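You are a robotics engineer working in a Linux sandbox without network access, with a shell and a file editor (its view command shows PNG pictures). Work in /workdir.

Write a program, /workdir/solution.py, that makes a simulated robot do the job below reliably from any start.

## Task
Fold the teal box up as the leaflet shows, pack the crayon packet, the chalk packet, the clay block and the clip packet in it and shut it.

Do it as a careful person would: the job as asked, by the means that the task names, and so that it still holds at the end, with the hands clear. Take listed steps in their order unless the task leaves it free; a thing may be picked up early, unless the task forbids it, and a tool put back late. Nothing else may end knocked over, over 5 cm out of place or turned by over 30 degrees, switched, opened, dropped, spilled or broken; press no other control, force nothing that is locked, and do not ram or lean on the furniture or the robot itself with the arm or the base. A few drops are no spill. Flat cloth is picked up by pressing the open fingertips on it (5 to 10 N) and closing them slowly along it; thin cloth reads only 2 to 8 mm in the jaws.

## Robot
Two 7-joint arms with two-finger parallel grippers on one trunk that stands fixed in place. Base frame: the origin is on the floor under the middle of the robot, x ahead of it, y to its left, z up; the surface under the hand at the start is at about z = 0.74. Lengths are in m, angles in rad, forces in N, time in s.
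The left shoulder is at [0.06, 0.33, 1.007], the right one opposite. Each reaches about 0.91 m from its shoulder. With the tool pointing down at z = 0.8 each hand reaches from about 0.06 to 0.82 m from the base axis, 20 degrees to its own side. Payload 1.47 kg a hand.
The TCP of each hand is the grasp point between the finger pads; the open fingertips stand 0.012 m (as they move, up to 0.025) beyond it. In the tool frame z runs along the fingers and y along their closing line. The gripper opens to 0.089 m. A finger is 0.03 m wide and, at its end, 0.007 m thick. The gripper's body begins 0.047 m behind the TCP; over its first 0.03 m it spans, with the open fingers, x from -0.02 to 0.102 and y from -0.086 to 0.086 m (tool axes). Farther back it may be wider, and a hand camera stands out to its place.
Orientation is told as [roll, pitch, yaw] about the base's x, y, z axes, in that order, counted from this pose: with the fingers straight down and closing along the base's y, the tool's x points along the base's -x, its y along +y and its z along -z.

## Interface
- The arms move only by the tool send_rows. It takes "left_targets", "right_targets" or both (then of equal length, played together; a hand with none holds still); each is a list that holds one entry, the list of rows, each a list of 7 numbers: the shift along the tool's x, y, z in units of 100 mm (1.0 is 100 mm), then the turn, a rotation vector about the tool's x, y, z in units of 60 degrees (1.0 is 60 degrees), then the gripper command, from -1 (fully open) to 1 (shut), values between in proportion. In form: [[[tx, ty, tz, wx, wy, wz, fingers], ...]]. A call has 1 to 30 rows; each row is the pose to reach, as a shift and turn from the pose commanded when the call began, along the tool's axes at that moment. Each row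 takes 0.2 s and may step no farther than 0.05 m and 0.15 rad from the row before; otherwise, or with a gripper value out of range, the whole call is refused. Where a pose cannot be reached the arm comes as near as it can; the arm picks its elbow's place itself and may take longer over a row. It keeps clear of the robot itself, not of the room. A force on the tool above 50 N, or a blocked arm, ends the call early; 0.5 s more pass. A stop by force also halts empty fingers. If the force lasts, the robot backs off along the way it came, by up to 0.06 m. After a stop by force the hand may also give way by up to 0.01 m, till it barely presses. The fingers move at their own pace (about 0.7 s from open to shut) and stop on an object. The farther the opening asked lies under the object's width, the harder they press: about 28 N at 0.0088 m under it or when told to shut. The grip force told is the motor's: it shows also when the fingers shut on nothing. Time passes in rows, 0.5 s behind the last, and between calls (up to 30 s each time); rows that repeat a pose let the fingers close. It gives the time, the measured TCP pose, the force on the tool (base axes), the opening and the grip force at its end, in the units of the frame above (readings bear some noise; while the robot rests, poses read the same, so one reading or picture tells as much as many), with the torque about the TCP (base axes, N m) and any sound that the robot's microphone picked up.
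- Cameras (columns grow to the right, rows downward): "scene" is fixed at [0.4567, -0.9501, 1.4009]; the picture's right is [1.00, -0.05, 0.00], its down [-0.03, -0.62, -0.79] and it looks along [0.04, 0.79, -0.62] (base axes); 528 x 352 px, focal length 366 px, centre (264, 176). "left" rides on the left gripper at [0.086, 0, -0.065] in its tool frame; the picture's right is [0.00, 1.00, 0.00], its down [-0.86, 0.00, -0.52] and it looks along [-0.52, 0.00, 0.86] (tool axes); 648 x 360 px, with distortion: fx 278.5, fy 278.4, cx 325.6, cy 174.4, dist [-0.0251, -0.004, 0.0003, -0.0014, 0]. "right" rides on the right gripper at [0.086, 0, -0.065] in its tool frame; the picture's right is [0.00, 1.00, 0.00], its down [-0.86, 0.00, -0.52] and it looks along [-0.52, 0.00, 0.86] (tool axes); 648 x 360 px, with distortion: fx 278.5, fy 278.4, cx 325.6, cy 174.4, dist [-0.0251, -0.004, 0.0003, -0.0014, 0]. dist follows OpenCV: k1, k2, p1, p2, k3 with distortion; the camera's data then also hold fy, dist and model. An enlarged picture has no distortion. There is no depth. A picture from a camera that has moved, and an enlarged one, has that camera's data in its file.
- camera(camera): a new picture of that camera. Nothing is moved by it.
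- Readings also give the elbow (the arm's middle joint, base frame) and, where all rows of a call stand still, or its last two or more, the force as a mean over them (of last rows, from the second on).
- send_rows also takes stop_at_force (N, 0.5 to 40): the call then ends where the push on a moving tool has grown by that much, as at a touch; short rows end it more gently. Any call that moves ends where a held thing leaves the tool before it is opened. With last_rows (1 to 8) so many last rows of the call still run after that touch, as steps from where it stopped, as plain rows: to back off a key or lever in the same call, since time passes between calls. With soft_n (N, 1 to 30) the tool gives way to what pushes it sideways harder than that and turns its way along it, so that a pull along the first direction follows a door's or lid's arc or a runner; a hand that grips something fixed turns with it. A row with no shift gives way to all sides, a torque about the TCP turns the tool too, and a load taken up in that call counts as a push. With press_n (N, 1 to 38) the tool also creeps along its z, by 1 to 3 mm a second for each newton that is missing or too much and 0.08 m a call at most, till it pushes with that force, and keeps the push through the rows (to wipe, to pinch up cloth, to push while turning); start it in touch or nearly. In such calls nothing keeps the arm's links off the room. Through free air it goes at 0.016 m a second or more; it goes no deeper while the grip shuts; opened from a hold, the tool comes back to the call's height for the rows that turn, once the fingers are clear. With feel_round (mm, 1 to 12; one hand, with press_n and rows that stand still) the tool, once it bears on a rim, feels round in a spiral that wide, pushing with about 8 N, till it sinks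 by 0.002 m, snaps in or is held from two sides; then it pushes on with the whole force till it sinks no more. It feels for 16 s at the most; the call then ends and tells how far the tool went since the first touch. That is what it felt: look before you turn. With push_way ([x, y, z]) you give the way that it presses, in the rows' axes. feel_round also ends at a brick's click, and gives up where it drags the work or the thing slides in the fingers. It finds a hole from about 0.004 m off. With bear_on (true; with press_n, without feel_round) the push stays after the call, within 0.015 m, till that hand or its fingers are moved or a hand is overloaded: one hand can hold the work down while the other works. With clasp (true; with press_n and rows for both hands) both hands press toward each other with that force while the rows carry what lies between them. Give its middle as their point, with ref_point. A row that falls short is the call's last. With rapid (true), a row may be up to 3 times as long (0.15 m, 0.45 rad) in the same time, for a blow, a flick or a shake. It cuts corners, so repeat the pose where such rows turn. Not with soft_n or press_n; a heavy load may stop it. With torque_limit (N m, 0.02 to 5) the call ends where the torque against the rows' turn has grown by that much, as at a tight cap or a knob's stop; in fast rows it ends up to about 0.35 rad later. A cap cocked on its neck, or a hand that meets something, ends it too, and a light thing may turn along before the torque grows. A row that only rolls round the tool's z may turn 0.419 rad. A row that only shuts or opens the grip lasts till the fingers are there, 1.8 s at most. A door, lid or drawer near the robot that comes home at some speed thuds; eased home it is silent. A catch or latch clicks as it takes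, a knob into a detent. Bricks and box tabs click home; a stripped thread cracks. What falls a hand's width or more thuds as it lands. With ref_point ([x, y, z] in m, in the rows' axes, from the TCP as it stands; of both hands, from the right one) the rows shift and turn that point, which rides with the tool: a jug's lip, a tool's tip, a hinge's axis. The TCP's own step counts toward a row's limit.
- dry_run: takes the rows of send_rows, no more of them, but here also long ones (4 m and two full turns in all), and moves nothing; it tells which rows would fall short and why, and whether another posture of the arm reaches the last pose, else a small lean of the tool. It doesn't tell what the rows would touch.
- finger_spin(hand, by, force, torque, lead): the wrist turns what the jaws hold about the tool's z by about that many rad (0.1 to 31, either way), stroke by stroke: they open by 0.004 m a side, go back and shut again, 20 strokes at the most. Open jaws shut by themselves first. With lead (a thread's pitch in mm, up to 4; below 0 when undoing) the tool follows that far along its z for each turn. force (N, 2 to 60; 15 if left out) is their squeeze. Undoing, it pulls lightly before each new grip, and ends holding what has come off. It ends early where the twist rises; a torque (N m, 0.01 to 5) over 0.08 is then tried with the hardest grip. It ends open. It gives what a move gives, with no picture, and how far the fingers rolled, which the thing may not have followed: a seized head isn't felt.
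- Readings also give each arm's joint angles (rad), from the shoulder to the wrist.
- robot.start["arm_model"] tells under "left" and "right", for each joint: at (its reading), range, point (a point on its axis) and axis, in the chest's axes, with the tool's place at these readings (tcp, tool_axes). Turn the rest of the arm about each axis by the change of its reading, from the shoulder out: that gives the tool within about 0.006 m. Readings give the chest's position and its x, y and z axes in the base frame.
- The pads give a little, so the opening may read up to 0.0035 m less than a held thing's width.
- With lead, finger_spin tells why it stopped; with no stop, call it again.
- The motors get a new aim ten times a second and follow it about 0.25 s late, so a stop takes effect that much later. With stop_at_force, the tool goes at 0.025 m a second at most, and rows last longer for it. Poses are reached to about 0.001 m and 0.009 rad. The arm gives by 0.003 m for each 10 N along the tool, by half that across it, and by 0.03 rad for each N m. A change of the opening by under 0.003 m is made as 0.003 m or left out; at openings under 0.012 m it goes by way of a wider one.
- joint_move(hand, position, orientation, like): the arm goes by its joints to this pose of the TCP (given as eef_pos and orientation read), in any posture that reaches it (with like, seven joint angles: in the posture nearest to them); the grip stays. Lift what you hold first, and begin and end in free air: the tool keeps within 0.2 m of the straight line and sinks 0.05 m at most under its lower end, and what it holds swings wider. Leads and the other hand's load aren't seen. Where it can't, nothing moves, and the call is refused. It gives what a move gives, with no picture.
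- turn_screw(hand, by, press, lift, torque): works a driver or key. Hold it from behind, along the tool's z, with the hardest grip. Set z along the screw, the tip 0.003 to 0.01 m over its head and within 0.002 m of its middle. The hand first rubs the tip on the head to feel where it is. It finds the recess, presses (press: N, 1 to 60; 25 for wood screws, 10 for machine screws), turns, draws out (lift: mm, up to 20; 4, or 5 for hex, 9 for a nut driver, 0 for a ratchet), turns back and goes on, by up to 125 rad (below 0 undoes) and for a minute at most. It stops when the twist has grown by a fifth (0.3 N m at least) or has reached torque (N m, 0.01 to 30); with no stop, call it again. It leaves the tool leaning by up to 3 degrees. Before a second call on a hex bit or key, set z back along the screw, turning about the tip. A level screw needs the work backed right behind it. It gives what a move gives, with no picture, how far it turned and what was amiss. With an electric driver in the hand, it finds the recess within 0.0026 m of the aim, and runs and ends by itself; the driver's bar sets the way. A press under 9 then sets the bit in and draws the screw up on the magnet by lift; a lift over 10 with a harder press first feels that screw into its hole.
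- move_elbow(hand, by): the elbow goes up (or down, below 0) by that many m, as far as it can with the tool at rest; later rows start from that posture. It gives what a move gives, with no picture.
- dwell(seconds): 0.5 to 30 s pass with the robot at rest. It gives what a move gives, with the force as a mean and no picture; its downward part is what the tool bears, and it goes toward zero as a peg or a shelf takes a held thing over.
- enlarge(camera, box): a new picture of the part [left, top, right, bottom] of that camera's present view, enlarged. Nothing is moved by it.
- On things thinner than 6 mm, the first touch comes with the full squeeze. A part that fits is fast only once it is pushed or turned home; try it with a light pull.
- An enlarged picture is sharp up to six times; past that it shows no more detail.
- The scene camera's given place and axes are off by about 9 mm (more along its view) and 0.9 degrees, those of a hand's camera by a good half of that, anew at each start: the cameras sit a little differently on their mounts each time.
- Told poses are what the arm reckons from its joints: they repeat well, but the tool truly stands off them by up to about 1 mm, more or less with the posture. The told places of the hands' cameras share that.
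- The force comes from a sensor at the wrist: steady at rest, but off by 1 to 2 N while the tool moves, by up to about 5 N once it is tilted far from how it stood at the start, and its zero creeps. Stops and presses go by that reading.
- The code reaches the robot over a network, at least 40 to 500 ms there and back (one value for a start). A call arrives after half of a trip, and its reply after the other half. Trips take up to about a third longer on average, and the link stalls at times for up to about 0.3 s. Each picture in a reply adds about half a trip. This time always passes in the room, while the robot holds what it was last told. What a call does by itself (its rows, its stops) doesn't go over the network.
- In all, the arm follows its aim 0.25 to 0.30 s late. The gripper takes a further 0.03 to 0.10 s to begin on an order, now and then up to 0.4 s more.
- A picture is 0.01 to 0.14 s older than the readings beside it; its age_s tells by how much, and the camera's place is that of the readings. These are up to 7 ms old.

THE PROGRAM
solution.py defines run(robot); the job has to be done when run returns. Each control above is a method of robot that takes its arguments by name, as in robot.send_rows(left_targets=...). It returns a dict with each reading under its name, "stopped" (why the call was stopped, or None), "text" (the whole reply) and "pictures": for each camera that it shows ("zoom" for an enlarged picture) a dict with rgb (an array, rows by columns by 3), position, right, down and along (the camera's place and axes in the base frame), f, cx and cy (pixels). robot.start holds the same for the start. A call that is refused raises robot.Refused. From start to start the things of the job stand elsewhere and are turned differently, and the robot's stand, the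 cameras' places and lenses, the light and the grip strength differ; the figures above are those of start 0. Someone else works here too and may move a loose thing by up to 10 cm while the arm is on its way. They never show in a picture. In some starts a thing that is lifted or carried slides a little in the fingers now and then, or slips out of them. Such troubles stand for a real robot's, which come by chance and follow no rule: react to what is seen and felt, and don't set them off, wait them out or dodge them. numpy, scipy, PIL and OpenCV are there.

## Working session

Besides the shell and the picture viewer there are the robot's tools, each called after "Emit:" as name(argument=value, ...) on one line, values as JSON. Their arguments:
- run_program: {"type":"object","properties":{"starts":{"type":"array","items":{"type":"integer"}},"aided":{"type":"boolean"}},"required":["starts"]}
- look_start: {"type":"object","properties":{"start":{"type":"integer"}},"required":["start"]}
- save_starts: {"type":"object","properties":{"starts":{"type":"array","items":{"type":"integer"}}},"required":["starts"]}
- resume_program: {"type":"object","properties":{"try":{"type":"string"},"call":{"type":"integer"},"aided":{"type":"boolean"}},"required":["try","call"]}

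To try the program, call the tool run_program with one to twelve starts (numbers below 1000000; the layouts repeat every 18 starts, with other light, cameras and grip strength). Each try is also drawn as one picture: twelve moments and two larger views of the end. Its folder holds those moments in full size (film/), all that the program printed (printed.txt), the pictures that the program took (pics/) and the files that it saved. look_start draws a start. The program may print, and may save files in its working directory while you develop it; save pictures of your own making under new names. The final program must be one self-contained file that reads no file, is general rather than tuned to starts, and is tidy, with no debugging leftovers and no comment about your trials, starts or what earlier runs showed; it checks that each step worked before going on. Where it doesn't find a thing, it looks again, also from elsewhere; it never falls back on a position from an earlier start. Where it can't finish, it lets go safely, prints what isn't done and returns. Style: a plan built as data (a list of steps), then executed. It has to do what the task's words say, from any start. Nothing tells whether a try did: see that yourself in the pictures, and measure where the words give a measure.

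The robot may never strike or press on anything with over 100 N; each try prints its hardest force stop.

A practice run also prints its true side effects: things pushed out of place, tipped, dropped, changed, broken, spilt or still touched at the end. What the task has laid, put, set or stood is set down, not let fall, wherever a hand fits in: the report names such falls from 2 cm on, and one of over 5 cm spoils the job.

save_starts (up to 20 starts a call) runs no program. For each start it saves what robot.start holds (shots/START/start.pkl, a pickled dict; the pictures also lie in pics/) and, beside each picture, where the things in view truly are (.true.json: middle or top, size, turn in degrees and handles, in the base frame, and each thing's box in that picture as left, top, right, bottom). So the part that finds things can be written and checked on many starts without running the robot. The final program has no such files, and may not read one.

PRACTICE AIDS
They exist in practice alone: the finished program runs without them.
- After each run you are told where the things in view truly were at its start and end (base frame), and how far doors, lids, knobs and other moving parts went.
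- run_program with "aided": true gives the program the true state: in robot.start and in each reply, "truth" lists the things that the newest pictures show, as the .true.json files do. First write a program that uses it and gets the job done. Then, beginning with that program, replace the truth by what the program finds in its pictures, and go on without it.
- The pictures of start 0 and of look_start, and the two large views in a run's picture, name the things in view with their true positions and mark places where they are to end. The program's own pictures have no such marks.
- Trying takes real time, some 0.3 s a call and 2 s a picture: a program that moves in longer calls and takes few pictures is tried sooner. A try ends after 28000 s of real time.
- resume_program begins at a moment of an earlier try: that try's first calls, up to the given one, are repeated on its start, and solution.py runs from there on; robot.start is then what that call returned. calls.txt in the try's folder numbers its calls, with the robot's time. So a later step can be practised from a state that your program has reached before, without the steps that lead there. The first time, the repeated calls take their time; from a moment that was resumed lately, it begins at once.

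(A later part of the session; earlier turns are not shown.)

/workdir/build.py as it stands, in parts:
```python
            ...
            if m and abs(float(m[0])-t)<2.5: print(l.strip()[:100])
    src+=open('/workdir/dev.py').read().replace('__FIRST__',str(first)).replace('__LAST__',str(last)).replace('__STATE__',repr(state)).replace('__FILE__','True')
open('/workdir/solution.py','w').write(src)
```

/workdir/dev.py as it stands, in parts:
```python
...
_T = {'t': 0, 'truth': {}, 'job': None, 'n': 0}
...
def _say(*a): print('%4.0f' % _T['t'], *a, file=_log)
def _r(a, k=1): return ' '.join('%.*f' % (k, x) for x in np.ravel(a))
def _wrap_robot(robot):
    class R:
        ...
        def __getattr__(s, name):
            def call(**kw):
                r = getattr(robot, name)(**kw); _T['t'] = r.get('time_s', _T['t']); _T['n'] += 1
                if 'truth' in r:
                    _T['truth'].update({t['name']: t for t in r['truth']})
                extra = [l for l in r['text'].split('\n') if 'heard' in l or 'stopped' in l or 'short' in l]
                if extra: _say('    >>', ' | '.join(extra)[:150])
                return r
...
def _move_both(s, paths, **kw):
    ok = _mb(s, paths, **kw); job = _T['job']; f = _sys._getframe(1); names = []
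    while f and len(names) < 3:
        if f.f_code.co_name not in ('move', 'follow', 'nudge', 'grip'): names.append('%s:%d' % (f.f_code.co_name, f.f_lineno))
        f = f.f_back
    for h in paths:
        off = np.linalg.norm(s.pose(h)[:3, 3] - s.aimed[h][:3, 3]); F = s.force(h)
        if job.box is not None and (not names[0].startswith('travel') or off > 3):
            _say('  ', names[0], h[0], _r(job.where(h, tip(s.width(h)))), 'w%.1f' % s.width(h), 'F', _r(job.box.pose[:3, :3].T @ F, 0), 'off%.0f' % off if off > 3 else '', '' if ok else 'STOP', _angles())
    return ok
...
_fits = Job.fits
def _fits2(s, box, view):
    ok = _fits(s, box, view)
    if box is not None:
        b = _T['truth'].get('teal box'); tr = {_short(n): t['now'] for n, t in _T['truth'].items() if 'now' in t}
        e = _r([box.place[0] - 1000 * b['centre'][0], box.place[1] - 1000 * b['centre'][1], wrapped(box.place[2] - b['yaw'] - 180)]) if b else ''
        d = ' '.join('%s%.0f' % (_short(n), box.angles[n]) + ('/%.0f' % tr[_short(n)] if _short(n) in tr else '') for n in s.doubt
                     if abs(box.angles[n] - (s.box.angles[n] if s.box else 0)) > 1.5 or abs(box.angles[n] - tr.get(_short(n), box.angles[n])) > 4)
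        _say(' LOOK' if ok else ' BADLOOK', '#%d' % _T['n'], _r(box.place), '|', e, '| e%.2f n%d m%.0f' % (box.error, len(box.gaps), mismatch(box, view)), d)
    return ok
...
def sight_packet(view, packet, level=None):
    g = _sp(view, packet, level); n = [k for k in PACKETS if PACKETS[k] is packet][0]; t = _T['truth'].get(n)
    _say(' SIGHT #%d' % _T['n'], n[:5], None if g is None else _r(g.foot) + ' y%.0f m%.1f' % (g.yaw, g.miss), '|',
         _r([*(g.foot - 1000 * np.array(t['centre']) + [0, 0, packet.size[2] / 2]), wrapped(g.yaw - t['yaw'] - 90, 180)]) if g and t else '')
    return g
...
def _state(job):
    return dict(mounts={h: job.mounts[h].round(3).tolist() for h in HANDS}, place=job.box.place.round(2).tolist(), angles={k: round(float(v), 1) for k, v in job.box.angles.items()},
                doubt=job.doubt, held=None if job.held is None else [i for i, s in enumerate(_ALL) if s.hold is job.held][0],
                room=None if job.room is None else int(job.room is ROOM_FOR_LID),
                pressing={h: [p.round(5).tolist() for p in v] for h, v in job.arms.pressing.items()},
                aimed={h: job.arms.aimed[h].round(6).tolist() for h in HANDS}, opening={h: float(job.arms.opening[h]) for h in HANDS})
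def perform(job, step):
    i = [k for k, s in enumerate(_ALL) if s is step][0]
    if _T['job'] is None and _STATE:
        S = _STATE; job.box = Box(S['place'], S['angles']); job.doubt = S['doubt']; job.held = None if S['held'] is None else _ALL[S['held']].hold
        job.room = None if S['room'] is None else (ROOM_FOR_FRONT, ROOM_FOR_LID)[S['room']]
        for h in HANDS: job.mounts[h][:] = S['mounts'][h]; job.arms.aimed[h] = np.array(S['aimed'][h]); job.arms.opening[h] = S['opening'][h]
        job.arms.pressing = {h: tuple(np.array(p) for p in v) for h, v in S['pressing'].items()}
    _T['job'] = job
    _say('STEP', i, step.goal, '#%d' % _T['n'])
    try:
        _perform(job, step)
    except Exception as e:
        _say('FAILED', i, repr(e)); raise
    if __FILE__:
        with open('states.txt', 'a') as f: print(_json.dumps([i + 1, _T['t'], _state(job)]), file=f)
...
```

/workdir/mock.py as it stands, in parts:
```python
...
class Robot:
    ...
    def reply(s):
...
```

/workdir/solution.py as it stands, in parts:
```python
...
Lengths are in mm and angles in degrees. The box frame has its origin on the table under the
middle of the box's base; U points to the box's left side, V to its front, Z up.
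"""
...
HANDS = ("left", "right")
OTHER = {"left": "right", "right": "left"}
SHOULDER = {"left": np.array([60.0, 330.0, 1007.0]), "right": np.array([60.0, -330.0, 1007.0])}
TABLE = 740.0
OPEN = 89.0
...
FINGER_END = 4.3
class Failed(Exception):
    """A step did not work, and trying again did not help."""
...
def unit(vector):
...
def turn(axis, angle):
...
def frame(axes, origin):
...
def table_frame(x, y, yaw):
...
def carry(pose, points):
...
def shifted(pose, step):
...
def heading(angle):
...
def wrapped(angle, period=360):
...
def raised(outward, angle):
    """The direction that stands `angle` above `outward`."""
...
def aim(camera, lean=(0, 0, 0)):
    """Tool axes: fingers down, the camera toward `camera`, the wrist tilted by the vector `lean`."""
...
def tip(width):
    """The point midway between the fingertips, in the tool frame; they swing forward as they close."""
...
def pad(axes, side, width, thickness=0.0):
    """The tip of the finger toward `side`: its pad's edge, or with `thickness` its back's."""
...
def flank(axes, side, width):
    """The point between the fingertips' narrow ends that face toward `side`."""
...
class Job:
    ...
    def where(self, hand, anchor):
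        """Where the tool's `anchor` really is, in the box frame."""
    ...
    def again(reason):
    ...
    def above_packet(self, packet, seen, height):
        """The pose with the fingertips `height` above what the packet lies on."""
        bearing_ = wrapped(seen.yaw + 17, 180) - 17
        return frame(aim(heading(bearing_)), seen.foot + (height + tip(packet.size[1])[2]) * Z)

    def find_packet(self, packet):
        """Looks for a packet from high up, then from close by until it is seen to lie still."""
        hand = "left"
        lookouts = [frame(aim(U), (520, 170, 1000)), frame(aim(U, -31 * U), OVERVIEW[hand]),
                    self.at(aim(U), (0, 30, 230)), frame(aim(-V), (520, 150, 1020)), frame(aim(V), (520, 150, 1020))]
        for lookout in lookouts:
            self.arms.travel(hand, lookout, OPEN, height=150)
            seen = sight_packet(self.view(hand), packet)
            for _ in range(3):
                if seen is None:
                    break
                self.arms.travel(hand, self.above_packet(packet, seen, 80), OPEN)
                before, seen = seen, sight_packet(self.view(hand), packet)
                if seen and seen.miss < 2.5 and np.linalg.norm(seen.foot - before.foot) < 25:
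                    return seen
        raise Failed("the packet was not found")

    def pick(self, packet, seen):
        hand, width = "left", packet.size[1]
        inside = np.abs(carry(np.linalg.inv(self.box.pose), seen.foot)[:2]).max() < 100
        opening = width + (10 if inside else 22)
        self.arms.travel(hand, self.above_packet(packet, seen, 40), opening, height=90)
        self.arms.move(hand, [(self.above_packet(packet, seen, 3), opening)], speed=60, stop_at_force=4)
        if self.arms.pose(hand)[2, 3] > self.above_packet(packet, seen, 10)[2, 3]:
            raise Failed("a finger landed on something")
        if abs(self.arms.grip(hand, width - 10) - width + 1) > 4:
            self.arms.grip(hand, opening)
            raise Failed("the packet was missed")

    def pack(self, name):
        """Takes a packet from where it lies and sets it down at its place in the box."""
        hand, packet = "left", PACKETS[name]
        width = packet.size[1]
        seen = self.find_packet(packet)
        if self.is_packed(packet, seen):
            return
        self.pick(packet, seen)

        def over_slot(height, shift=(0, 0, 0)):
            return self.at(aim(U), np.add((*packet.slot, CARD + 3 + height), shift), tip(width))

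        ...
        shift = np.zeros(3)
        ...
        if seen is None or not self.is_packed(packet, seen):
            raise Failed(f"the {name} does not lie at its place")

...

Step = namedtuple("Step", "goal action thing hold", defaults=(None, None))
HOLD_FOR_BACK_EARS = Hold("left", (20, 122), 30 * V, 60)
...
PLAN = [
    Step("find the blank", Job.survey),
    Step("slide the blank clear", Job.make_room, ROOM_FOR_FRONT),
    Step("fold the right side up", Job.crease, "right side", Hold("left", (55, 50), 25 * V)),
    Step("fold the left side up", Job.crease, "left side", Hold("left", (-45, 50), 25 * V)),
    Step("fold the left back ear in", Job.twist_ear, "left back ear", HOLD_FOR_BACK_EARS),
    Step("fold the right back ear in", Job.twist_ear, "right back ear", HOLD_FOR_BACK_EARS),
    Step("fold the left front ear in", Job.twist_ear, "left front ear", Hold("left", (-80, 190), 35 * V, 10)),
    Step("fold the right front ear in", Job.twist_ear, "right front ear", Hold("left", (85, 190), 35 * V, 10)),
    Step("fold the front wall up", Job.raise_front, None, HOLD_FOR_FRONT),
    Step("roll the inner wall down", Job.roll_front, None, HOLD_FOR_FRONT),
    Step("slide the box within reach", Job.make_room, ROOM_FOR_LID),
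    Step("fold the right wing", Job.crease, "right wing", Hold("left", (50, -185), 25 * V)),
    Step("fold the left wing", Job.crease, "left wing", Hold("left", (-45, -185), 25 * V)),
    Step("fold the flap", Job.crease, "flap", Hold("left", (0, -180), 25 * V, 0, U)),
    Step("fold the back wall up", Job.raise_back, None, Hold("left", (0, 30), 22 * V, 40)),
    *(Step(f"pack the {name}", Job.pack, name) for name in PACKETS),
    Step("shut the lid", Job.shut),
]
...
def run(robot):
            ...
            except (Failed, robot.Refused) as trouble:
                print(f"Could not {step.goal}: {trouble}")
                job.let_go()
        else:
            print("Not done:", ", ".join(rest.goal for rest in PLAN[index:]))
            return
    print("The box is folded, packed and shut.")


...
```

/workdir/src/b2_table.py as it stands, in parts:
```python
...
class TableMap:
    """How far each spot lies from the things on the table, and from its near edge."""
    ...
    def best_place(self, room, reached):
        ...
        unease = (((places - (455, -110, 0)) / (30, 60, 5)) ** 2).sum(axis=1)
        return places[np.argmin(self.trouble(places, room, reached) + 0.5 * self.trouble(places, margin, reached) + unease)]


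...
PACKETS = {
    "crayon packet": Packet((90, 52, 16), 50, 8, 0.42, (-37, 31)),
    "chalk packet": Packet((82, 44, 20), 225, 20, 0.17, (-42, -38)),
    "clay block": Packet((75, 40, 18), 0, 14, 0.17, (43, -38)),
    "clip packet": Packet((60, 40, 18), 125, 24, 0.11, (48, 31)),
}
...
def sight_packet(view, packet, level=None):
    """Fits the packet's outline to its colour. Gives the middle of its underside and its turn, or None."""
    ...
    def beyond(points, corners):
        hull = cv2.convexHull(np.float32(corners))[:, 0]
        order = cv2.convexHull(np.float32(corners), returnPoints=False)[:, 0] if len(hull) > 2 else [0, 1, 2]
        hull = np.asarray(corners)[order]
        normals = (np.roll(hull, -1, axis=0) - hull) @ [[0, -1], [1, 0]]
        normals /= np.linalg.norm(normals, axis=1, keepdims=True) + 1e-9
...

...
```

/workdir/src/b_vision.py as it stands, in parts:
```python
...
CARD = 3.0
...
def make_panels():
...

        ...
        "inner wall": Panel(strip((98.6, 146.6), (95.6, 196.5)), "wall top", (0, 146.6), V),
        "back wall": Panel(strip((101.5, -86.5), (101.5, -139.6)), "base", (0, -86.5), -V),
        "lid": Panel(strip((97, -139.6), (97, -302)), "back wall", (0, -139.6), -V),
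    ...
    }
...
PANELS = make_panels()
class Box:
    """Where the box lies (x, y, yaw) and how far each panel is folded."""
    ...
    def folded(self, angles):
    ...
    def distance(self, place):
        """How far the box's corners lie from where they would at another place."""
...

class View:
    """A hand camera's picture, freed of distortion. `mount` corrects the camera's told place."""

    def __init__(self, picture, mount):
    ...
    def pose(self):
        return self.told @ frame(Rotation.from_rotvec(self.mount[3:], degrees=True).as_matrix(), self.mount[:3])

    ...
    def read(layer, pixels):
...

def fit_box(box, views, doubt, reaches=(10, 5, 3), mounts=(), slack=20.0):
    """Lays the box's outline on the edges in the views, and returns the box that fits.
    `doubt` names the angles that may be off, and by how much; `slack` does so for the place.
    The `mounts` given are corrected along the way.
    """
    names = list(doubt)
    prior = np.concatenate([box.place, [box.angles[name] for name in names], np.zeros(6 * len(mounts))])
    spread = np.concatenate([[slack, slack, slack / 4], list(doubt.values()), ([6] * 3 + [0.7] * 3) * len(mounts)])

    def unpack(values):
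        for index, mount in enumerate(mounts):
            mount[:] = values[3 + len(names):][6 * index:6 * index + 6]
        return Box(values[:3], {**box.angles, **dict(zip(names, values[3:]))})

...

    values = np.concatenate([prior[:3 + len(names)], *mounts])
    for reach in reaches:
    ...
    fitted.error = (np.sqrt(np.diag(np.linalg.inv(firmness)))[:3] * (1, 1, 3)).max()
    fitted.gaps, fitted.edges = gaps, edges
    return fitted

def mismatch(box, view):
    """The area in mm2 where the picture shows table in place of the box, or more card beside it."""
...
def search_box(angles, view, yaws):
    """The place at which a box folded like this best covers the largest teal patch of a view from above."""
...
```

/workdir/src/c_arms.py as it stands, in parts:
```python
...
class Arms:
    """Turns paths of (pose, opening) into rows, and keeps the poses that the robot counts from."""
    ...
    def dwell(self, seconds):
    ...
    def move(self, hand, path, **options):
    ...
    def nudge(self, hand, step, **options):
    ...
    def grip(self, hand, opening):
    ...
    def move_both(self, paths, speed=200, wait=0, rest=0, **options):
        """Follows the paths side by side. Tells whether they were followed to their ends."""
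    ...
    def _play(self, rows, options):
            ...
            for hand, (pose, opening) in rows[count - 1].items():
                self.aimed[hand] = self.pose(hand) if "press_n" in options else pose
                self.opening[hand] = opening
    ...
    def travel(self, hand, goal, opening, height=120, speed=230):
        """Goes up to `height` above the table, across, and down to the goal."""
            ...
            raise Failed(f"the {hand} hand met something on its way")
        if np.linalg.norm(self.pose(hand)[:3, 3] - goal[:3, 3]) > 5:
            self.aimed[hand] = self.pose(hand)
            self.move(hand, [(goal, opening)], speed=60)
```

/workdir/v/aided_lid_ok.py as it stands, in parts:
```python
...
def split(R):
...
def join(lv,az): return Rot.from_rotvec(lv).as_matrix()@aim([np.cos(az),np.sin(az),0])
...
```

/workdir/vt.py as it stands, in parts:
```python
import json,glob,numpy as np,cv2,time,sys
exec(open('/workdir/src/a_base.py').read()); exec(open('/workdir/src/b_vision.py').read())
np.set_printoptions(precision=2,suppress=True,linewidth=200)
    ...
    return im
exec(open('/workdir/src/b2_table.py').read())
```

```bash
cd /workdir && python3 - <<'EOF'
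import re
def sub(f,a,b,n=1):
    s=open(f).read(); assert s.count(a)>=1,(f,a); 
    assert n==0 or s.count(a)==n,(f,a,s.count(a)); open(f,'w').write(s.replace(a,b))
f='src/b_vision.py'
sub(f,'''class View:
    """A hand camera's picture, freed of distortion. `mount` corrects the camera's told place."""
''','''class Mount:
    """Corrects a camera's told place: by a shift and a turn on its hand, and by a shift in the room."""

    def __init__(self):
        self.on_hand, self.in_room = np.zeros(6), np.zeros(3)

    def correct(self, told):
        swing = Rotation.from_rotvec(self.on_hand[3:], degrees=True).as_matrix()
        return shifted(told, self.in_room) @ frame(swing, self.on_hand[:3])


class View:
    """A hand camera's picture, freed of distortion and of its colour cast."""
''')
sub(f,'''        return self.told @ frame(Rotation.from_rotvec(self.mount[3:], degrees=True).as_matrix(), self.mount[:3])''','''        return self.mount.correct(self.told)''')
sub(f,'''def fit_box(box, views, doubt, reaches=(10, 5, 3), mounts=(), slack=20.0):''','''def fit_box(box, views, doubt, reaches, slack=20.0, mount=None):''')
sub(f,'''    The `mounts` given are corrected along the way.''','''    A `mount` that is given is corrected along the way.''')
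sub(f,'''    prior = np.concatenate([box.place, [box.angles[name] for name in names], np.zeros(6 * len(mounts))])
    spread = np.concatenate([[slack, slack, slack / 4], list(doubt.values()), ([6] * 3 + [0.7] * 3) * len(mounts)])

    def unpack(values):
        for index, mount in enumerate(mounts):
            mount[:] = values[3 + len(names):][6 * index:6 * index + 6]
''','''    prior = np.concatenate([box.place, [box.angles[name] for name in names], [0] * 6 if mount else []])
    spread = np.concatenate([[slack, slack, slack / 4], list(doubt.values()), [6] * 3 + [0.7] * 3 if mount else []])

    def unpack(values):
        if mount:
            mount.on_hand = values[-6:]
''')
sub(f,'''    values = np.concatenate([prior[:3 + len(names)], *mounts])''','''    values = prior''')
sub(f,'''    fitted.gaps, fitted.edges = gaps, edges
''','''    fitted.count = len(gaps)  # DEV
''')
f='src/b2_table.py'
sub(f,'''        hull = cv2.convexHull(np.float32(corners))[:, 0]
        order = cv2.convexHull(np.float32(corners), returnPoints=False)[:, 0] if len(hull) > 2 else [0, 1, 2]
        hull = np.asarray(corners)[order]
''','''        hull = corners[cv2.convexHull(np.float32(corners), returnPoints=False)[:, 0]]
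''')
sub(f,'''        return places[np.argmin(self.trouble(places, room, reached) + 0.5 * self.trouble(places, margin, reached) + unease)]''','''        trouble = self.trouble(places, room, reached) + 0.5 * self.trouble(places, margin, reached)
        return places[np.argmin(trouble + unease)]''')
f='src/c_arms.py'
sub(f,'''        if np.linalg.norm(self.pose(hand)[:3, 3] - goal[:3, 3]) > 5:
            self.aimed[hand] = self.pose(hand)
            self.move(hand, [(goal, opening)], speed=60)
''','''        if self.recount(hand):
            self.move(hand, [(goal, opening)], speed=60)

    def recount(self, hand):
        """Counts from where a free hand stands if that is off its aim, as it is after pressing by force."""
        off = self.pose(hand)[:3, 3] - self.aimed[hand][:3, 3]
        if np.linalg.norm(off) > 2.2:
            self.aimed[hand] = shifted(self.aimed[hand], off)
            return True
        return False
''')
sub(f,'''self.aimed[hand] = self.pose(hand) if "press_n" in options else pose''','''self.aimed[hand] = frame(pose[:3, :3], self.pose(hand)[:3, 3]) if "press_n" in options else pose''')
EOF
cat > src/d_job.py <<'EOF'
# ---------------------------------------------------------------- the job

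Hold = namedtuple("Hold", "hand spot lean width camera", defaults=(30, None))
Crease = namedtuple("Crease", "prise_at push_at camera push rest lean dwell")
Room = namedtuple("Room", "outline reached")

CREASES = {
    "side": Crease(50, -20, -V, 161, 84, 12, 8),
    "wing": Crease(-215, -262, -V, 166, 89, 12, 5),
    "flap": Crease(0, 0, U, 120, 57, 20, 3),
}
ROOM_FOR_FRONT = Room([(0, 234), (115, 234), (195, 150), (195, -150), (155, -290), (95, -361), (0, -361)],
                      [(0, 50, 690)])
ROOM_FOR_LID = Room([(0, 120), (125, 120), (150, 60), (195, -170), (195, -300), (95, -390), (0, -390)],
                    [(48, -38, 690), (50, -180, 770)])
OVERVIEW = {"left": (480, 230, 1090), "right": (460, -230, 1090)}
CALIBRATION = {"right": ((V, (0, -150, 170)), (U, (0, -20, 150)), (-V, (0, -170, 170))),
               "left": ((V, (0, 190, 170)), (-V, (-20, 120, 190)), (U, (-20, 110, 150)))}
FRONT = ("front wall", "wall top", "inner wall")
FRONT_STATES = {"rolled": (90, 85, 94), "raised": (42, 24, 3), "sprung": (51, 56, 38), "bent": (45, 45, 15),
                "curled": (0, 25, 8), "prised": (0, 12, 0), "flat": (0, 0, 0)}
BACK = ("back wall", "lid")
BACK_STATES = {"raised": (41, 6), "low": (33, 6), "high": (49, 8), "sagged": (22, 6), "lifted": (13, 6),
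               "flat": (0, 0)}
LID_STATES = {"shut": (89, 92), "ajar": (85, 80), "gaping": (70, 60), "sprung": (50, 45), "pushed": (48, 25),
              "raised": (41, 6)}
MISMATCH_LIMIT = 900
CARRY = 70


class Job:
    def __init__(self, robot):
        self.robot, self.arms = robot, Arms(robot)
        self.mounts = {hand: Mount() for hand in HANDS}
        self.box = None
        self.states = []    # how the panels being folded may have come to stand
        self.doubt = {}     # how far the panels' angles may be off
        self.room = self.home = None
        self.held = self.carried = None
        self.push = {}

    def at(self, axes, point, anchor=(0, 0, 0)):
        """The tool pose that brings the tool's `anchor` to a point of the box frame."""
        return self.box.pose @ frame(axes, np.asarray(point, float) - axes @ anchor)

    def way(self, direction):
        return self.box.pose[:3, :3] @ direction

    def in_box(self, points):
        return carry(np.linalg.inv(self.box.pose), points)

    def follow(self, hand, path, **options):
        if not self.arms.move(hand, path, **options):
            raise Failed(f"the {hand} hand was stopped: {self.arms.reply['stopped']}")

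    def has_card(self, hand):
        return 1 < self.arms.width(hand) < 6

    @property
    def lid_is_up(self):
        return self.box.angles["back wall"] > 10

    # ------------------------------------------------------------ looking

    def view(self, hand):
        return View(self.robot.camera(camera=hand)["pictures"][hand], self.mounts[hand])

    def overview(self, hand, shift=(0, 0, 0)):
        self.arms.travel(hand, frame(aim(U, -31 * U), np.add(OVERVIEW[hand], shift)), OPEN, height=300)
        return self.view(hand)

    def stand_by(self, hand, hold=None):
        """Takes a hand to its own end of the box, from where it sees the box."""
        hold = hold or self.held
        if hand == "left":
            pose = self.at(aim(U, 12 * V), (40, 60, 200))
        elif self.lid_is_up:
            pose = self.at(aim(-V), (0, -260, 260))
        else:
            pose = self.at(aim(-V), (0, min(-170, hold.spot[1] - 160) if hold else -170, 170))
        self.arms.travel(hand, pose, OPEN, height=260 if self.lid_is_up and hand == "right" else 170)

    def begin(self, names, states):
        """Notes which panels are about to be folded, and how they may come to stand."""
        self.states = [dict(zip(names, state)) for state in states]
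        self.doubt.update(dict.fromkeys(names, 10))

    def finish(self, doubt):
        for name in self.states[0]:
            self.doubt[name] = doubt
        self.doubt = {name: value for name, value in self.doubt.items() if value}
        self.states = []

    def fit(self, box, view, slack):
        guesses = [box, *map(box.folded, self.states)]
        if self.states:
            box = guesses[np.argmin([mismatch(guess, view) + 15 * index for index, guess in enumerate(guesses)])]
        return fit_box(box, [view], self.doubt, (slack, slack / 2, slack / 4, 3), slack)

    def search(self, view, yaws):
        box = search_box(self.box and self.box.angles, view, yaws)
        return box and self.fit(box, view, 30)

    def fits(self, box, view, leeway=1):
        return box is not None and box.error < 1.5 * leeway and mismatch(box, view) < MISMATCH_LIMIT * leeway

    def sees_box(self, view):
        """Brings the box up to date from a picture, if that shows it well enough."""
        box = self.fit(self.box, view, 16)
        if not self.fits(box, view):
            box = self.search(view, self.box.place[2] + np.arange(-40, 41, 10))
            if not self.fits(box, view):
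                return False
        self.box = box
        return True

    def look(self, hand, expected=()):
        """Looks at the box; `expected` are the angles that the panels being folded should have now."""
        if expected:
            self.box.angles.update(zip(self.states[0], expected))
        if not self.sees_box(self.view(hand)):
            raise Failed("the box does not look as expected")

    def find_box(self):
        """Finds the box from above, wherever it lies. Gives the overviews, by hand."""
        for shift in ((0, 0, 0), (50, 80, 30), (-50, -100, 30)):
            views = {hand: self.overview(hand, shift) for hand in HANDS}
            for view in (views["right"], views["left"]):
                box = self.search(view, np.arange(0, 360, 15))
                if self.fits(box, view, leeway=3):
                    self.box = box
                    return views
        raise Failed("the box was not found")

    def survey(self):
        """Finds the blank, and from it how each camera sits on its hand."""
        self.mounts = {hand: Mount() for hand in HANDS}
        overviews, places = self.find_box(), {}
        for hand, spots in CALIBRATION.items():
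            views = [overviews[hand]]
            for camera, point in spots:
                self.arms.travel(hand, frame(aim(camera), carry(self.box.pose, point)), OPEN)
                views.append(self.view(hand))
            box = fit_box(self.box, views, {}, (20, 10, 5, 3, 3), mount=self.mounts[hand])
            if not all(self.fits(box, view) for view in views):
                raise Failed("the pictures of the blank do not agree")
            self.box, places[hand] = box, box.place
        if self.box.distance(places["right"]) > 12:
            raise Failed("the cameras do not agree")
        for hand in HANDS:
            self.mounts[hand].in_room[:2] = (places[OTHER[hand]] - places[hand])[:2] / 2

    # ------------------------------------------------------------ holding and sliding

    def hold(self, hold):
        """Presses the card to the table with one hand, and takes the other to where it can watch."""
        if hold is self.held:
            return
        self.release()
        hand, watcher = hold.hand, OTHER[hold.hand]
        self.stand_by(watcher, hold)
        axes = aim(-hold.lean if hold.camera is None else hold.camera, hold.lean)
        corner = flank(axes, hold.lean, hold.width)

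        def check_place():
            planned = self.box.place
            self.look(watcher)
            if self.box.distance(planned) > 15 or self.box.distance(self.home) > 35:
                raise Failed("the box has moved")

        self.arms.travel(hand, self.at(axes, (*hold.spot, 70), corner), hold.width, height=110)
        check_place()
        free = self.at(axes, (*hold.spot, 8), corner)
        self.follow(hand, [(free, hold.width)], speed=60, stop_at_force=8)
        unloaded = self.arms.force(hand)[2]
        # The arm yields away from its shoulder under load, so it presses slightly toward it.
        down = -Z - 0.4 * unit((free[:3, 3] - SHOULDER[hand]) * (1, 1, 0))
        touching = shifted(free, -5 * Z)
        self.arms.pressing[hand] = (free, free)
        self.held = hold
        self.follow(hand, [(touching, hold.width), (shifted(touching, 8 * down), hold.width)], speed=25, rest=2)
        force = self.arms.force(hand)[2] - unloaded
        pressed = shifted(touching, (8 + np.clip((30 - force) / max(force / 7, 1.1), 0, 19)) * down)
        self.follow(hand, [(pressed, hold.width)], speed=25, rest=2)
        self.arms.pressing[hand] = (free, pressed)
        if self.arms.force(hand)[2] - unloaded < 15:
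            raise Failed("the holding hand does not press")
        check_place()

    def release(self):
        self.held = None
        for hand in list(self.arms.pressing):
            free, _ = self.arms.pressing.pop(hand)
            opening = self.arms.opening[hand]
            self.arms.move(hand, [(free, opening), (shifted(free, 65 * Z), opening)], speed=80)

    def make_room(self, room):
        """Slides the box to where the hands have room around it and can reach it."""
        self.room = room
        self.release()
        table = TableMap(list(self.find_box().values()))
        goal = table.best_place(*room)
        for _ in range(5):
            self.stand_by("right")
            self.look("right")
            trouble = table.trouble(np.array([self.box.place, goal]), *room)
            if trouble[0] < trouble[1] + 3 or self.box.distance(goal) < 6:
                self.home = self.box.place
                return
            self.slide(goal)
        raise Failed("the box does not slide into place")

    def slide(self, goal, width=70):
        hand, start = "right", self.box.place
        step = np.append(goal[:2] - start[:2], wrapped(goal[2] - start[2]))
        grasp = frame(aim(-V), (0, -45, tip(width)[2]))
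        self.arms.travel(hand, shifted(self.box.pose @ grasp, 65 * Z), width)
        self.follow(hand, [(shifted(self.box.pose @ grasp, 8 * Z), width)], speed=60, stop_at_force=8)
        self.follow(hand, [(shifted(self.box.pose @ grasp, 1.5 * Z), width)], speed=30)
        parts = np.linspace(0, 1, 2 + int(self.box.distance(goal) / 14))[1:]
        path = [(shifted(table_frame(*start + part * step) @ grasp, 1.5 * Z), width) for part in parts]
        self.follow(hand, path, speed=80, wait=4, rest=1, press_n=7)
        self.arms.nudge(hand, 70 * Z)
        self.box = Box(goal, self.box.angles)

    # ------------------------------------------------------------ folding

    def prise(self, hand, edge, outward, camera, arc, force, width, away):
        """Presses a finger pad against a flat panel's edge, lifts the edge along the arc and lets it go."""
        axes = aim(camera, 6 * outward)
        finger = pad(axes, outward, width)
        self.arms.travel(hand, self.at(axes, edge + 6 * outward + 12 * Z, finger), width)
        beside = self.at(axes, edge + 6 * outward - 3 * Z, finger)
        self.follow(hand, [(beside, width)], speed=25, rest=1, stop_at_force=30)
        on_table = shifted(beside, (self.arms.pose(hand)[2, 3] - beside[2, 3] - 0.3) * Z)
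        start = shifted(on_table, self.way(-8 * outward))
        self.follow(hand, [(on_table, width), (start, width)], speed=25)
        path = [(shifted(start, self.way(inward * -outward + up * Z)), width) for inward, up in arc]
        self.follow(hand, path, wait=7, press_n=force, push_way=list(start[:3, :3].T @ self.way(-outward)))
        overrun = (path[-1][0][:3, 3] - self.arms.pose(hand)[:3, 3]) @ self.way(outward)
        if overrun > 25:
            raise Failed("the edge slipped off the finger")
        self.arms.nudge(hand, self.way(away), speed=80, rest=1)
        self.arms.recount(hand)

    def crease(self, name):
        """Folds a side, a wing or the flap so far over that it springs back to where it belongs."""
        hand, panel, crease = "right", PANELS[name], CREASES[name.split()[-1]]
        outward, length = panel.outward, panel.length
        across = 1 - np.abs(outward) - Z
        hinge = panel.hinge * np.abs(outward)
        axes = aim(crease.camera, crease.lean * outward)

        def touch(angle, extra=(0, 0, 0)):
            """The pad lifts the panel's edge first; past upright its tip pushes on the panel's back."""
            back = hinge + crease.push_at * across + CARD / 2 * (Z + raised(outward, angle - 90))
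            edge = back + length * raised(outward, angle)
            if angle < 90 - crease.lean:
                point = edge + axes[:, 2] * min(14, edge[2] - 4)
            else:
                point = edge - 14 * raised(outward, angle)
            return self.at(axes, point + extra, pad(axes, outward, 30)), 30

        def sweep(first, last):
            return [touch(angle) for angle in np.linspace(first, last, int(abs(last - first) / 12) + 2)]

        def bypass():
            """Goes round the holding hand."""
            if across[1]:
                point = hinge + (length + 5) * outward + 130 * Z + min(-130, self.held.spot[1] - 120) * V
                self.arms.travel(hand, self.at(aim(crease.camera), point), 44)

        self.begin([name], [[angle] for angle in sorted(range(0, 121, 10), key=lambda a: abs(a - crease.rest))])
        if self.box.angles[name] < crease.rest:
            bypass()
            start = max(18, self.box.angles[name])
            if self.box.angles[name] < 18:
                angles = np.radians([1.5, 3.5, 6, 9, 13, 17, 22, 27, 32, 37, 42])
                arc = zip(length * (1 - np.cos(angles)), length * np.sin(angles))
                self.prise(hand, hinge + crease.prise_at * across + length * outward, outward, crease.camera,
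                           arc, 14, 44, 28 * outward - 10 * Z)
                self.follow(hand, [touch(start, 9 * outward)], speed=80)
            else:
                self.arms.travel(hand, touch(start, 12 * outward)[0], 30)
            for ear in (child for child in PANELS if PANELS[child].parent == name):
                self.box.angles[ear], self.doubt[ear] = -20, 15
            push, end = self.push.get(name, crease.push), crease.rest - 10
            self.follow(hand, sweep(start, push), speed=80, rest=1)
            self.arms.dwell(crease.dwell)
            self.follow(hand, sweep(push, end) + [touch(end, 45 * Z)], speed=100)
            bypass()
            self.stand_by(hand)
            self.look(hand, [crease.rest + 4])
            lack = crease.rest - self.box.angles[name]
            if lack > 0:
                if lack < 20:
                    self.push[name] = min(push + 1.5 * (lack + 4), crease.push + 12)
                raise Failed(f"the {name} stands at only {self.box.angles[name]:.0f} degrees")
        self.finish(doubt=2)

    def twist_ear(self, name):
        """Takes an ear by its upper edge and turns it about its hinge, well past square."""
        hand, ear = "right", PANELS[name]
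        outward = PANELS[ear.parent].outward
        sense = np.cross(outward, ear.outward)[2]
        axes = aim(-sense * V, 2 * outward)

        def grasp(angle, width, height=29):
            swing = turn(-axes[:, 2], sense * angle)
            return self.at(swing @ axes, ear.hinge - height * axes[:, 2] + 52 * swing @ ear.outward, tip(0)), width

        self.begin([name], [[angle] for angle in range(-40, 91, 10)])
        start = max(self.box.angles[name], -20)
        self.arms.travel(hand, grasp(start, 56, 66)[0], 56)
        self.follow(hand, [grasp(start, 56)], speed=80, stop_at_force=8)
        self.follow(hand, [grasp(start, 0)], rest=3)
        if not self.has_card(hand):
            raise Failed(f"the {name} was missed")
        self.follow(hand, [grasp(angle, 0) for angle in np.linspace(start, 150, 23)], rest=25)
        kept = self.has_card(hand)
        self.follow(hand, [grasp(angle, 0) for angle in np.linspace(150, 90, 9)[1:]])
        self.follow(hand, [grasp(90, 24)], rest=1)
        self.follow(hand, [grasp(90, 24, 72)], speed=100)
        self.stand_by(hand)
        self.look(hand, [85])
        if self.box.angles[name] < 60 or not kept:
            raise Failed(f"the {name} did not fold in")
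        self.box.angles[name] = 87
        self.finish(doubt=0)

    def raise_front(self):
        """Curls the inner wall up, takes it between the fingers and pulls the front wall up by it."""
        hand, hinge = "left", PANELS["front wall"].hinge

        def grasp(angle, lean, width=0, height=31):
            point = hinge + 53.1 * raised(V, angle) + (height - 2.5 * min(1, angle / 30)) * raised(V, 90 - lean)
            return self.at(aim(U, lean * V), point, tip(0)), width

        self.begin(FRONT, FRONT_STATES.values())
        if self.box.angles["front wall"] > 25:
            return
        if self.box.angles["wall top"] < 9:
            heights = np.array([1.5, 3, 5, *range(8, 53, 4)])
            self.prise(hand, 196.5 * V, V, U, zip(0.0085 * heights ** 2, heights), 15, 36, 42 * V - 25 * Z)
        axes = aim(U, 15 * V)
        curl = [(self.at(axes, (0, v, z), pad(axes, V, 36)), 36)
                for v, z in ((206, 22), (203, 3), (192, 3), (187, 7), (181, 19), (171, 30), (159, 38), (149, 41))]
        self.arms.travel(hand, *curl[0], height=25 if self.box.angles["wall top"] < 9 else 110)
        self.follow(hand, curl[1:], speed=60, rest=1)
        self.follow(hand, [grasp(0, 15, 24, 40), grasp(0, 15, 16), grasp(0, 15)], rest=3)
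        if not self.has_card(hand):
            raise Failed("the inner wall was missed")
        self.follow(hand, [grasp(angle, 15 - angle / 6) for angle in np.linspace(0, 90, 13)], speed=80, rest=5)
        self.follow(hand, [grasp(angle, 0) for angle in (80, 70, 60, 52)] + [grasp(52, 0, 30)], speed=80, rest=3)
        self.arms.nudge(hand, 45 * Z, speed=100)
        self.stand_by(hand)
        self.look(hand, FRONT_STATES["raised"])
        if self.box.angles["front wall"] < 25:
            raise Failed("the front wall did not come up")

    def roll_front(self):
        """Pushes the front wall upright, rolls the inner wall down inside it and clicks its tabs home."""
        hand = "left"

        def stroke(*waypoints):
            return [(self.at(aim(U, lean * V), (0, v, z), pad(aim(U, lean * V), -V, width)), width)
                    for v, z, width, lean in waypoints]

        self.begin(FRONT, FRONT_STATES.values())
        if self.box.angles["front wall"] < 80:
            self.arms.clicks = 0
            self.arms.travel(hand, *stroke((160, 100, 0, 25))[0])
            self.follow(hand, stroke((150, 62, 0, 25)), speed=120)
            self.follow(hand, stroke((125, 62, 0, 25), (105, 68, 0, 25), (85, 70, 0, 28), (70, 72, 0, 30),
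                                     (68, 72, 45, 30), (50, 67, 45, 30), (47, 57, 45, 22), (46, 47, 45, 15),
                                     (48, 36, 42, 10), (53, 27, 37, 5), (58, 20, 31, 0), (62, 13, 27, 0)),
                        speed=40, rest=1)
            for pinch in ((65, 11, 24, 0), (70, 11, 19, 0), (76, 11, 13, 0), (82, 11, 0, 0), (82, 14, 0, 0),
                          (82, 17, 0, 0), (82, 20, 0, 0)):
                self.follow(hand, stroke(pinch), speed=50, rest=2)
                if self.arms.width(hand) < 13:
                    break
            self.follow(hand, stroke((68, 19, 30, 0)), speed=80, rest=1)
            self.follow(hand, stroke((68, 80, 30, 0)), speed=80)
            self.stand_by(hand)
            self.look(hand, FRONT_STATES["rolled"])
            if self.box.angles["front wall"] < 80:
                raise Failed("the inner wall sprang back")
        self.arms.travel(hand, self.at(aim(V), (0, 82, 64), tip(60)), 60, height=100)
        for height in (52, 46, 42):
            self.follow(hand, [(self.at(aim(V), (0, 82, height), tip(60)), 60)], speed=30, rest=2)
            if height < 50 and self.arms.clicks >= 2:
                break
        self.arms.nudge(hand, 40 * Z, speed=80)
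        self.stand_by(hand)
        self.look(hand, FRONT_STATES["rolled"])
        if not self.arms.clicks or self.box.angles["front wall"] < 80:
            raise Failed("the tabs did not click home")
        self.box.angles.update(zip(FRONT, FRONT_STATES["rolled"]))
        self.finish(doubt=0)

    @staticmethod
    def on_lid(angle, reach):
        """A point on the lid's outer face; the back wall takes up the first 90 degrees of `angle`."""
        return (PANELS["back wall"].hinge + 53.1 * raised(-V, min(angle, 90)) + reach * raised(-V, angle)
                + CARD / 2 * raised(-V, angle - 90))

    def raise_back(self):
        """Lifts lid and back wall by the flap, then pushes them upright to crease the back wall."""
        hand, pusher = "right", aim(-V, -25 * V)

        def grasp(angle, width=0, height=18):
            axes = aim(U, (angle - 20) * V)
            point = PANELS["back wall"].hinge + 215.5 * raised(-V, angle) - height * axes[:, 2]
            return self.at(axes, point, tip(0)), width

        def push(angle, extra=(0, 0, 0)):
            point = self.on_lid(angle, 162.5) + 28 * pusher[:, 2] if angle < 65 else self.on_lid(angle, 134.5)
            return self.at(pusher, point + extra, flank(pusher, V, 50)), 50

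        self.begin(BACK, BACK_STATES.values())
        if not self.lid_is_up:
            self.arms.travel(hand, grasp(0, 46, 58)[0], 46)
            self.follow(hand, [grasp(0, 46)], speed=80, stop_at_force=8)
            self.follow(hand, [grasp(0)], rest=3)
            if not self.has_card(hand):
                raise Failed("the flap was missed")
            self.follow(hand, [grasp(angle) for angle in np.linspace(0, 62, 11)], speed=120, rest=1)
            self.follow(hand, [grasp(angle) for angle in (50, 40, 30)] + [grasp(30, 50)], speed=100, rest=1)
            self.follow(hand, [grasp(30, 50, 65)], speed=100)
            self.box.angles.update(zip(BACK, BACK_STATES["lifted"]))
        start = self.box.angles["back wall"] + self.box.angles["lid"] - 2
        self.arms.travel(hand, push(start, -35 * V)[0], 50, height=220)
        self.follow(hand, [push(angle) for angle in np.linspace(start, 105, 13)], speed=120, rest=8)
        self.follow(hand, [push(angle) for angle in np.linspace(105, 40, 10)] + [push(40, -30 * V)], speed=150)
        self.release()
        self.stand_by(hand)
        self.stand_by("left")
        self.look("left", BACK_STATES["raised"])
        if self.box.angles["back wall"] < 25:
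            raise Failed("the back wall did not stay up")
        self.finish(doubt=5)
EOF
cat > src/e_pack.py <<'EOF'

    # ------------------------------------------------------------ packing

    def is_packed(self, packet, seen):
        corners = (np.mgrid[:2, :2, :1].reshape(3, -1).T - (0.5, 0.5, 0)) * packet.size
        inside = self.in_box(carry(frame(turn(Z, seen.yaw), seen.foot), corners))[:, :2]
        off_slot = np.linalg.norm(inside.mean(axis=0) - packet.slot)
        return seen.miss < 2.5 and off_slot < 6 and (np.abs(inside + (0, 2)) < (88, 68)).all()

    @staticmethod
    def above_packet(packet, seen, height):
        """The pose with the fingertips `height` above what the packet lies on."""
        camera = heading(wrapped(seen.yaw + 17, 180) - 17)
        return frame(aim(camera), seen.foot + (height + tip(packet.size[1])[2]) * Z)

    def find_packet(self, packet):
        """Looks for a packet from high up, then from close by until it is seen to lie still."""
        hand = "left"
        lookouts = [frame(aim(U, -31 * U), OVERVIEW[hand]), self.at(aim(U, 12 * V), (40, 60, 200)),
                    frame(aim(-V), (520, 150, 1020)), frame(aim(V), (520, 200, 1020))]
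        for lookout in lookouts:
            self.arms.travel(hand, lookout, OPEN, height=150)
            seen = sight_packet(self.view(hand), packet)
            for _ in range(3):
                if seen is None:
                    break
                self.arms.travel(hand, self.above_packet(packet, seen, 80), OPEN)
                before, seen = seen, sight_packet(self.view(hand), packet)
                if seen and seen.miss < 2.5 and np.linalg.norm(seen.foot - before.foot) < 25:
                    return seen
        raise Failed("the packet was not found")

    def pick(self, packet, seen):
        hand, width = "left", packet.size[1]
        self.arms.travel(hand, self.above_packet(packet, seen, 35), width + 12, height=90)
        if not self.arms.move(hand, [(self.above_packet(packet, seen, 3), width + 12)], speed=60, stop_at_force=4):
            if self.arms.pose(hand)[2, 3] > self.above_packet(packet, seen, 10)[2, 3]:
                raise Failed("a finger landed on something")
        self.carried = (packet, seen)
        self.arms.grip(hand, width - 10)
        self.check_grip()

    def check_grip(self):
        if abs(self.arms.width("left") - self.carried[0].size[1] + 1) > 4:
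            self.carried = None
            raise Failed("the packet is not in the fingers")

    def set_down(self, bottom):
        """Lowers the packet until it stands, at the lowest to the pose `bottom`, and lets it go."""
        hand, width = "left", self.carried[0].size[1]
        self.follow(hand, [(shifted(bottom, 30 * Z), width - 10)], speed=80, stop_at_force=4)
        self.arms.move(hand, [(bottom, width - 10)], speed=40, stop_at_force=4)
        self.arms.grip(hand, width + 7)
        self.carried = None
        self.follow(hand, [(shifted(bottom, 85 * Z), width + 7), (shifted(bottom, 105 * Z), OPEN)], speed=120)

    def pack(self, name):
        """Takes a packet from where it lies and sets it down at its place in the box."""
        hand, packet = "left", PACKETS[name]
        width = packet.size[1]

        def over(spot, height):
            """The pose with the packet's underside `height` above the box's floor."""
            return self.at(aim(U), (*spot, CARD + 3 + height), tip(width))

        seen = self.find_packet(packet)
        if self.is_packed(packet, seen):
            return
        self.pick(packet, seen)
        for height in (CARRY, 180):
            hover = over((45, 30), height)
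            self.arms.travel(hand, hover, width - 10, height=hover[2, 3] - TABLE)
            self.check_grip()
            view = self.view(hand)
            if self.sees_box(view):
                break
        else:
            raise Failed("the box is not where it was")
        held = sight_packet(view, packet, TABLE + CARD + height)
        slipped = (held.foot - hover[:3, 3]) @ hover[:3, 0] if held and held.miss < 2.5 else 0
        spot = np.subtract(packet.slot, (np.clip(slipped, -25, 25), 0))
        self.follow(hand, [(over(spot, CARRY), width - 10)], speed=120)
        self.check_grip()
        self.set_down(over(spot, -3))
        seen = sight_packet(self.view(hand), packet, TABLE + CARD)
        if seen is None or not self.is_packed(packet, seen):
            raise Failed(f"the {name} does not lie at its place")

    # ------------------------------------------------------------ shutting

    def shut(self):
        """The right hand brings the lid over and down while the left one stays the box and tucks the flap in."""
        tucker = aim(V, 25 * V)

        def left(v, z):
            return self.at(tucker, (0, v, z), flank(tucker, -V, 60)), 60

        def right(angle, reach=84, extra=(0, 0, 0)):
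            """The front finger bears on the lid; at the end the rear one stands behind the back wall."""
            axes = aim(U, -np.interp(angle, (120, 159, 167, 176, 181), (40, 28, 20, 12, 7)) * V)
            thickness = np.interp(angle, (120, 150), (FINGER_END, 0))
            return self.at(axes, self.on_lid(angle, reach) + extra, pad(axes, V, OPEN, thickness)), OPEN

        self.begin(BACK, LID_STATES.values())
        self.stand_by("left")
        self.look("left")
        if not self.is_shut():
            start = min(45, self.box.angles["back wall"] + self.box.angles["lid"]) - 8
            self.arms.travel("left", *left(100, 70))
            self.follow("left", [left(94, 18), left(89, 18)], speed=60, stop_at_force=8)
            self.arms.travel("right", *right(start, 134, -45 * V), height=260)
            self.follow("right", [right(angle, 134) for angle in np.linspace(start, 92, 8)], speed=100)
            path = [right(angle, np.interp(angle, (92, 112), (134, 84))) for angle in np.linspace(92, 159, 11)]
            self.follow("right", path, speed=60, rest=1, stop_at_force=15)
            self.follow("left", [left(112, 30), left(112, 98), left(100, 101)], speed=100)
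            self.follow("left", [left(82, 88), left(67, 82)], speed=40, rest=1, stop_at_force=15)
            if not self.arms.move_both({"left": [left(71, 70)], "right": [right(167)]}, speed=20, rest=1,
                                       stop_at_force=15):
                raise Failed("the flap did not go in")
            self.follow("left", [left(112, 70)], speed=60)
            self.follow("right", [right(angle) for angle in (171, 176)], speed=30, stop_at_force=15)
            self.arms.move("right", [right(181), right(183.5)], speed=30, rest=10, stop_at_force=15)
            self.arms.nudge("right", self.way(60 * Z - 8 * V), speed=80)
            self.stand_by("right")
            self.stand_by("left")
            self.box.angles["flap"] = 86
            self.look("left", LID_STATES["shut"])
            if not self.is_shut():
                raise Failed("the lid did not stay down")

    def is_shut(self):
        return self.box.angles["back wall"] > 80 and self.box.angles["back wall"] + self.box.angles["lid"] > 175

    # ------------------------------------------------------------ after trouble

    def let_go(self):
        """Puts a carried packet back, and takes the hands off the card and up."""
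        if self.carried:
            packet, seen = self.carried
            self.arms.travel("left", self.above_packet(packet, seen, CARRY), packet.size[1] - 10, height=100)
            self.set_down(self.above_packet(packet, seen, 0))
        for hand in HANDS:
            if hand not in self.arms.pressing:
                self.arms.grip(hand, min(OPEN, max(24, self.arms.width(hand) + 6)))
                self.arms.nudge(hand, max(0, TABLE + 120 - self.arms.aimed[hand][2, 3]) * Z, speed=100)
        self.release()

    def recover(self):
        """Finds the box again, and gives it room while it is still being folded."""
        if self.room and not self.lid_is_up:
            self.make_room(self.room)
        elif self.room:
            self.find_box()
            self.stand_by("right")
            self.home = self.box.place


# ---------------------------------------------------------------- the plan

Step = namedtuple("Step", "goal action thing hold", defaults=(None, None))
HOLD_FOR_BACK_EARS = Hold("left", (20, 122), 30 * V, 60)
HOLD_FOR_FRONT = Hold("right", (0, -55), -25 * V, 30, -V)
PLAN = [
    Step("find the blank", Job.survey),
    Step("slide the blank clear", Job.make_room, ROOM_FOR_FRONT),
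    Step("fold the right side up", Job.crease, "right side", Hold("left", (55, 50), 25 * V)),
    Step("fold the left side up", Job.crease, "left side", Hold("left", (-45, 50), 25 * V)),
    Step("fold the left back ear in", Job.twist_ear, "left back ear", HOLD_FOR_BACK_EARS),
    Step("fold the right back ear in", Job.twist_ear, "right back ear", HOLD_FOR_BACK_EARS),
    Step("fold the left front ear in", Job.twist_ear, "left front ear", Hold("left", (-80, 190), 35 * V, 10)),
    Step("fold the right front ear in", Job.twist_ear, "right front ear", Hold("left", (85, 190), 35 * V, 10)),
    Step("fold the front wall up", Job.raise_front, None, HOLD_FOR_FRONT),
    Step("roll the inner wall down", Job.roll_front, None, HOLD_FOR_FRONT),
    Step("slide the box within reach", Job.make_room, ROOM_FOR_LID),
    Step("fold the right wing", Job.crease, "right wing", Hold("left", (50, -185), 25 * V)),
    Step("fold the left wing", Job.crease, "left wing", Hold("left", (-45, -185), 25 * V)),
    Step("fold the flap", Job.crease, "flap", Hold("left", (0, -180), 25 * V, 0, U)),
    Step("fold the back wall up", Job.raise_back, None, Hold("left", (0, 30), 22 * V, 40)),
    *(Step(f"pack the {name}", Job.pack, name) for name in PACKETS),
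    Step("shut the lid", Job.shut),
]
ATTEMPTS = 4


def perform(job, step):
    if step.hold:
        job.hold(step.hold)
    step.action(job, *([] if step.thing is None else [step.thing]))


def achieve(job, step):
    """Performs a step; after trouble it lets go, looks anew and tries again. Tells whether it worked."""
    for attempt in range(ATTEMPTS):
        try:
            if attempt:
                job.recover()
            perform(job, step)
            return True
        except (Failed, job.robot.Refused) as trouble:
            print(f"Could not {step.goal}: {trouble}")
        try:
            job.let_go()
        except (Failed, job.robot.Refused) as trouble:
            print(f"Could not let go: {trouble}")
    return False


def run(robot):
    job = Job(robot)
    for index, step in enumerate(PLAN):
        if not achieve(job, step):
            print("Not done:", ", ".join(rest.goal for rest in PLAN[index:]))
            return
    print("The box is folded, packed and shut.")
EOF
python3 - <<'EOF'
def sub(f,a,b,n=1):
    s=open(f).read(); assert s.count(a)==n,(f,a,s.count(a)); open(f,'w').write(s.replace(a,b))
f='/workdir/dev.py'
sub(f,"_r(job.where(h, tip(s.width(h))))","_r(job.in_box(carry(s.pose(h), tip(s.width(h)))))")
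sub(f,"def _fits2(s, box, view):\n    ok = _fits(s, box, view)\n    if box is not None:","def _fits2(s, box, view, leeway=1):\n    ok = _fits(s, box, view, leeway)\n    if box is not None and (not ok or box is not _T.get('lastbox')):\n        _T['lastbox'] = box")
sub(f,"len(box.gaps)","box.count")
sub(f,"'#%d' % _T['n'], _r(box.place)","'#%d' % _T['p'], _r(box.place)")
sub(f,"' SIGHT #%d' % _T['n']","' SIGHT #%d' % _T['p']")
sub(f,"_T['n'] += 1\n","_T['n'] += 1; _T['p'] += name == 'camera'\n")
sub(f,"'n': 0}","'n': 0, 'p': 0}")
sub(f,"mounts={h: job.mounts[h].round(3).tolist() for h in HANDS}","mounts={h: np.r_[job.mounts[h].on_hand, job.mounts[h].in_room].round(3).tolist() for h in HANDS}, states=job.states, home=None if job.home is None else job.home.tolist(), clicks=job.arms.clicks")
sub(f,"job.mounts[h][:] = S['mounts'][h];","job.mounts[h].on_hand = np.array(S['mounts'][h][:6]); job.mounts[h].in_room = np.array(S['mounts'][h][6:]);")
sub(f,"job.doubt = S['doubt'];","job.doubt = S['doubt']; job.states = S['states']; job.home = S['home'] and np.array(S['home']); job.arms.clicks = S['clicks'];")
sub(f,"if extra: _say(","if extra and 'held thing' in extra[0]: extra = ['held thing ' + extra[0][8:30]] + extra[1:]\n                if extra: _say(")
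EOF
python3 build.py 0 20 && python3 -m pyflakes solution.py 2>&1 | head; python3 -c "import runpy;runpy.run_path('solution.py')"; rm -f log.txt
```

```text
python3.13: No module named pyflakes
```

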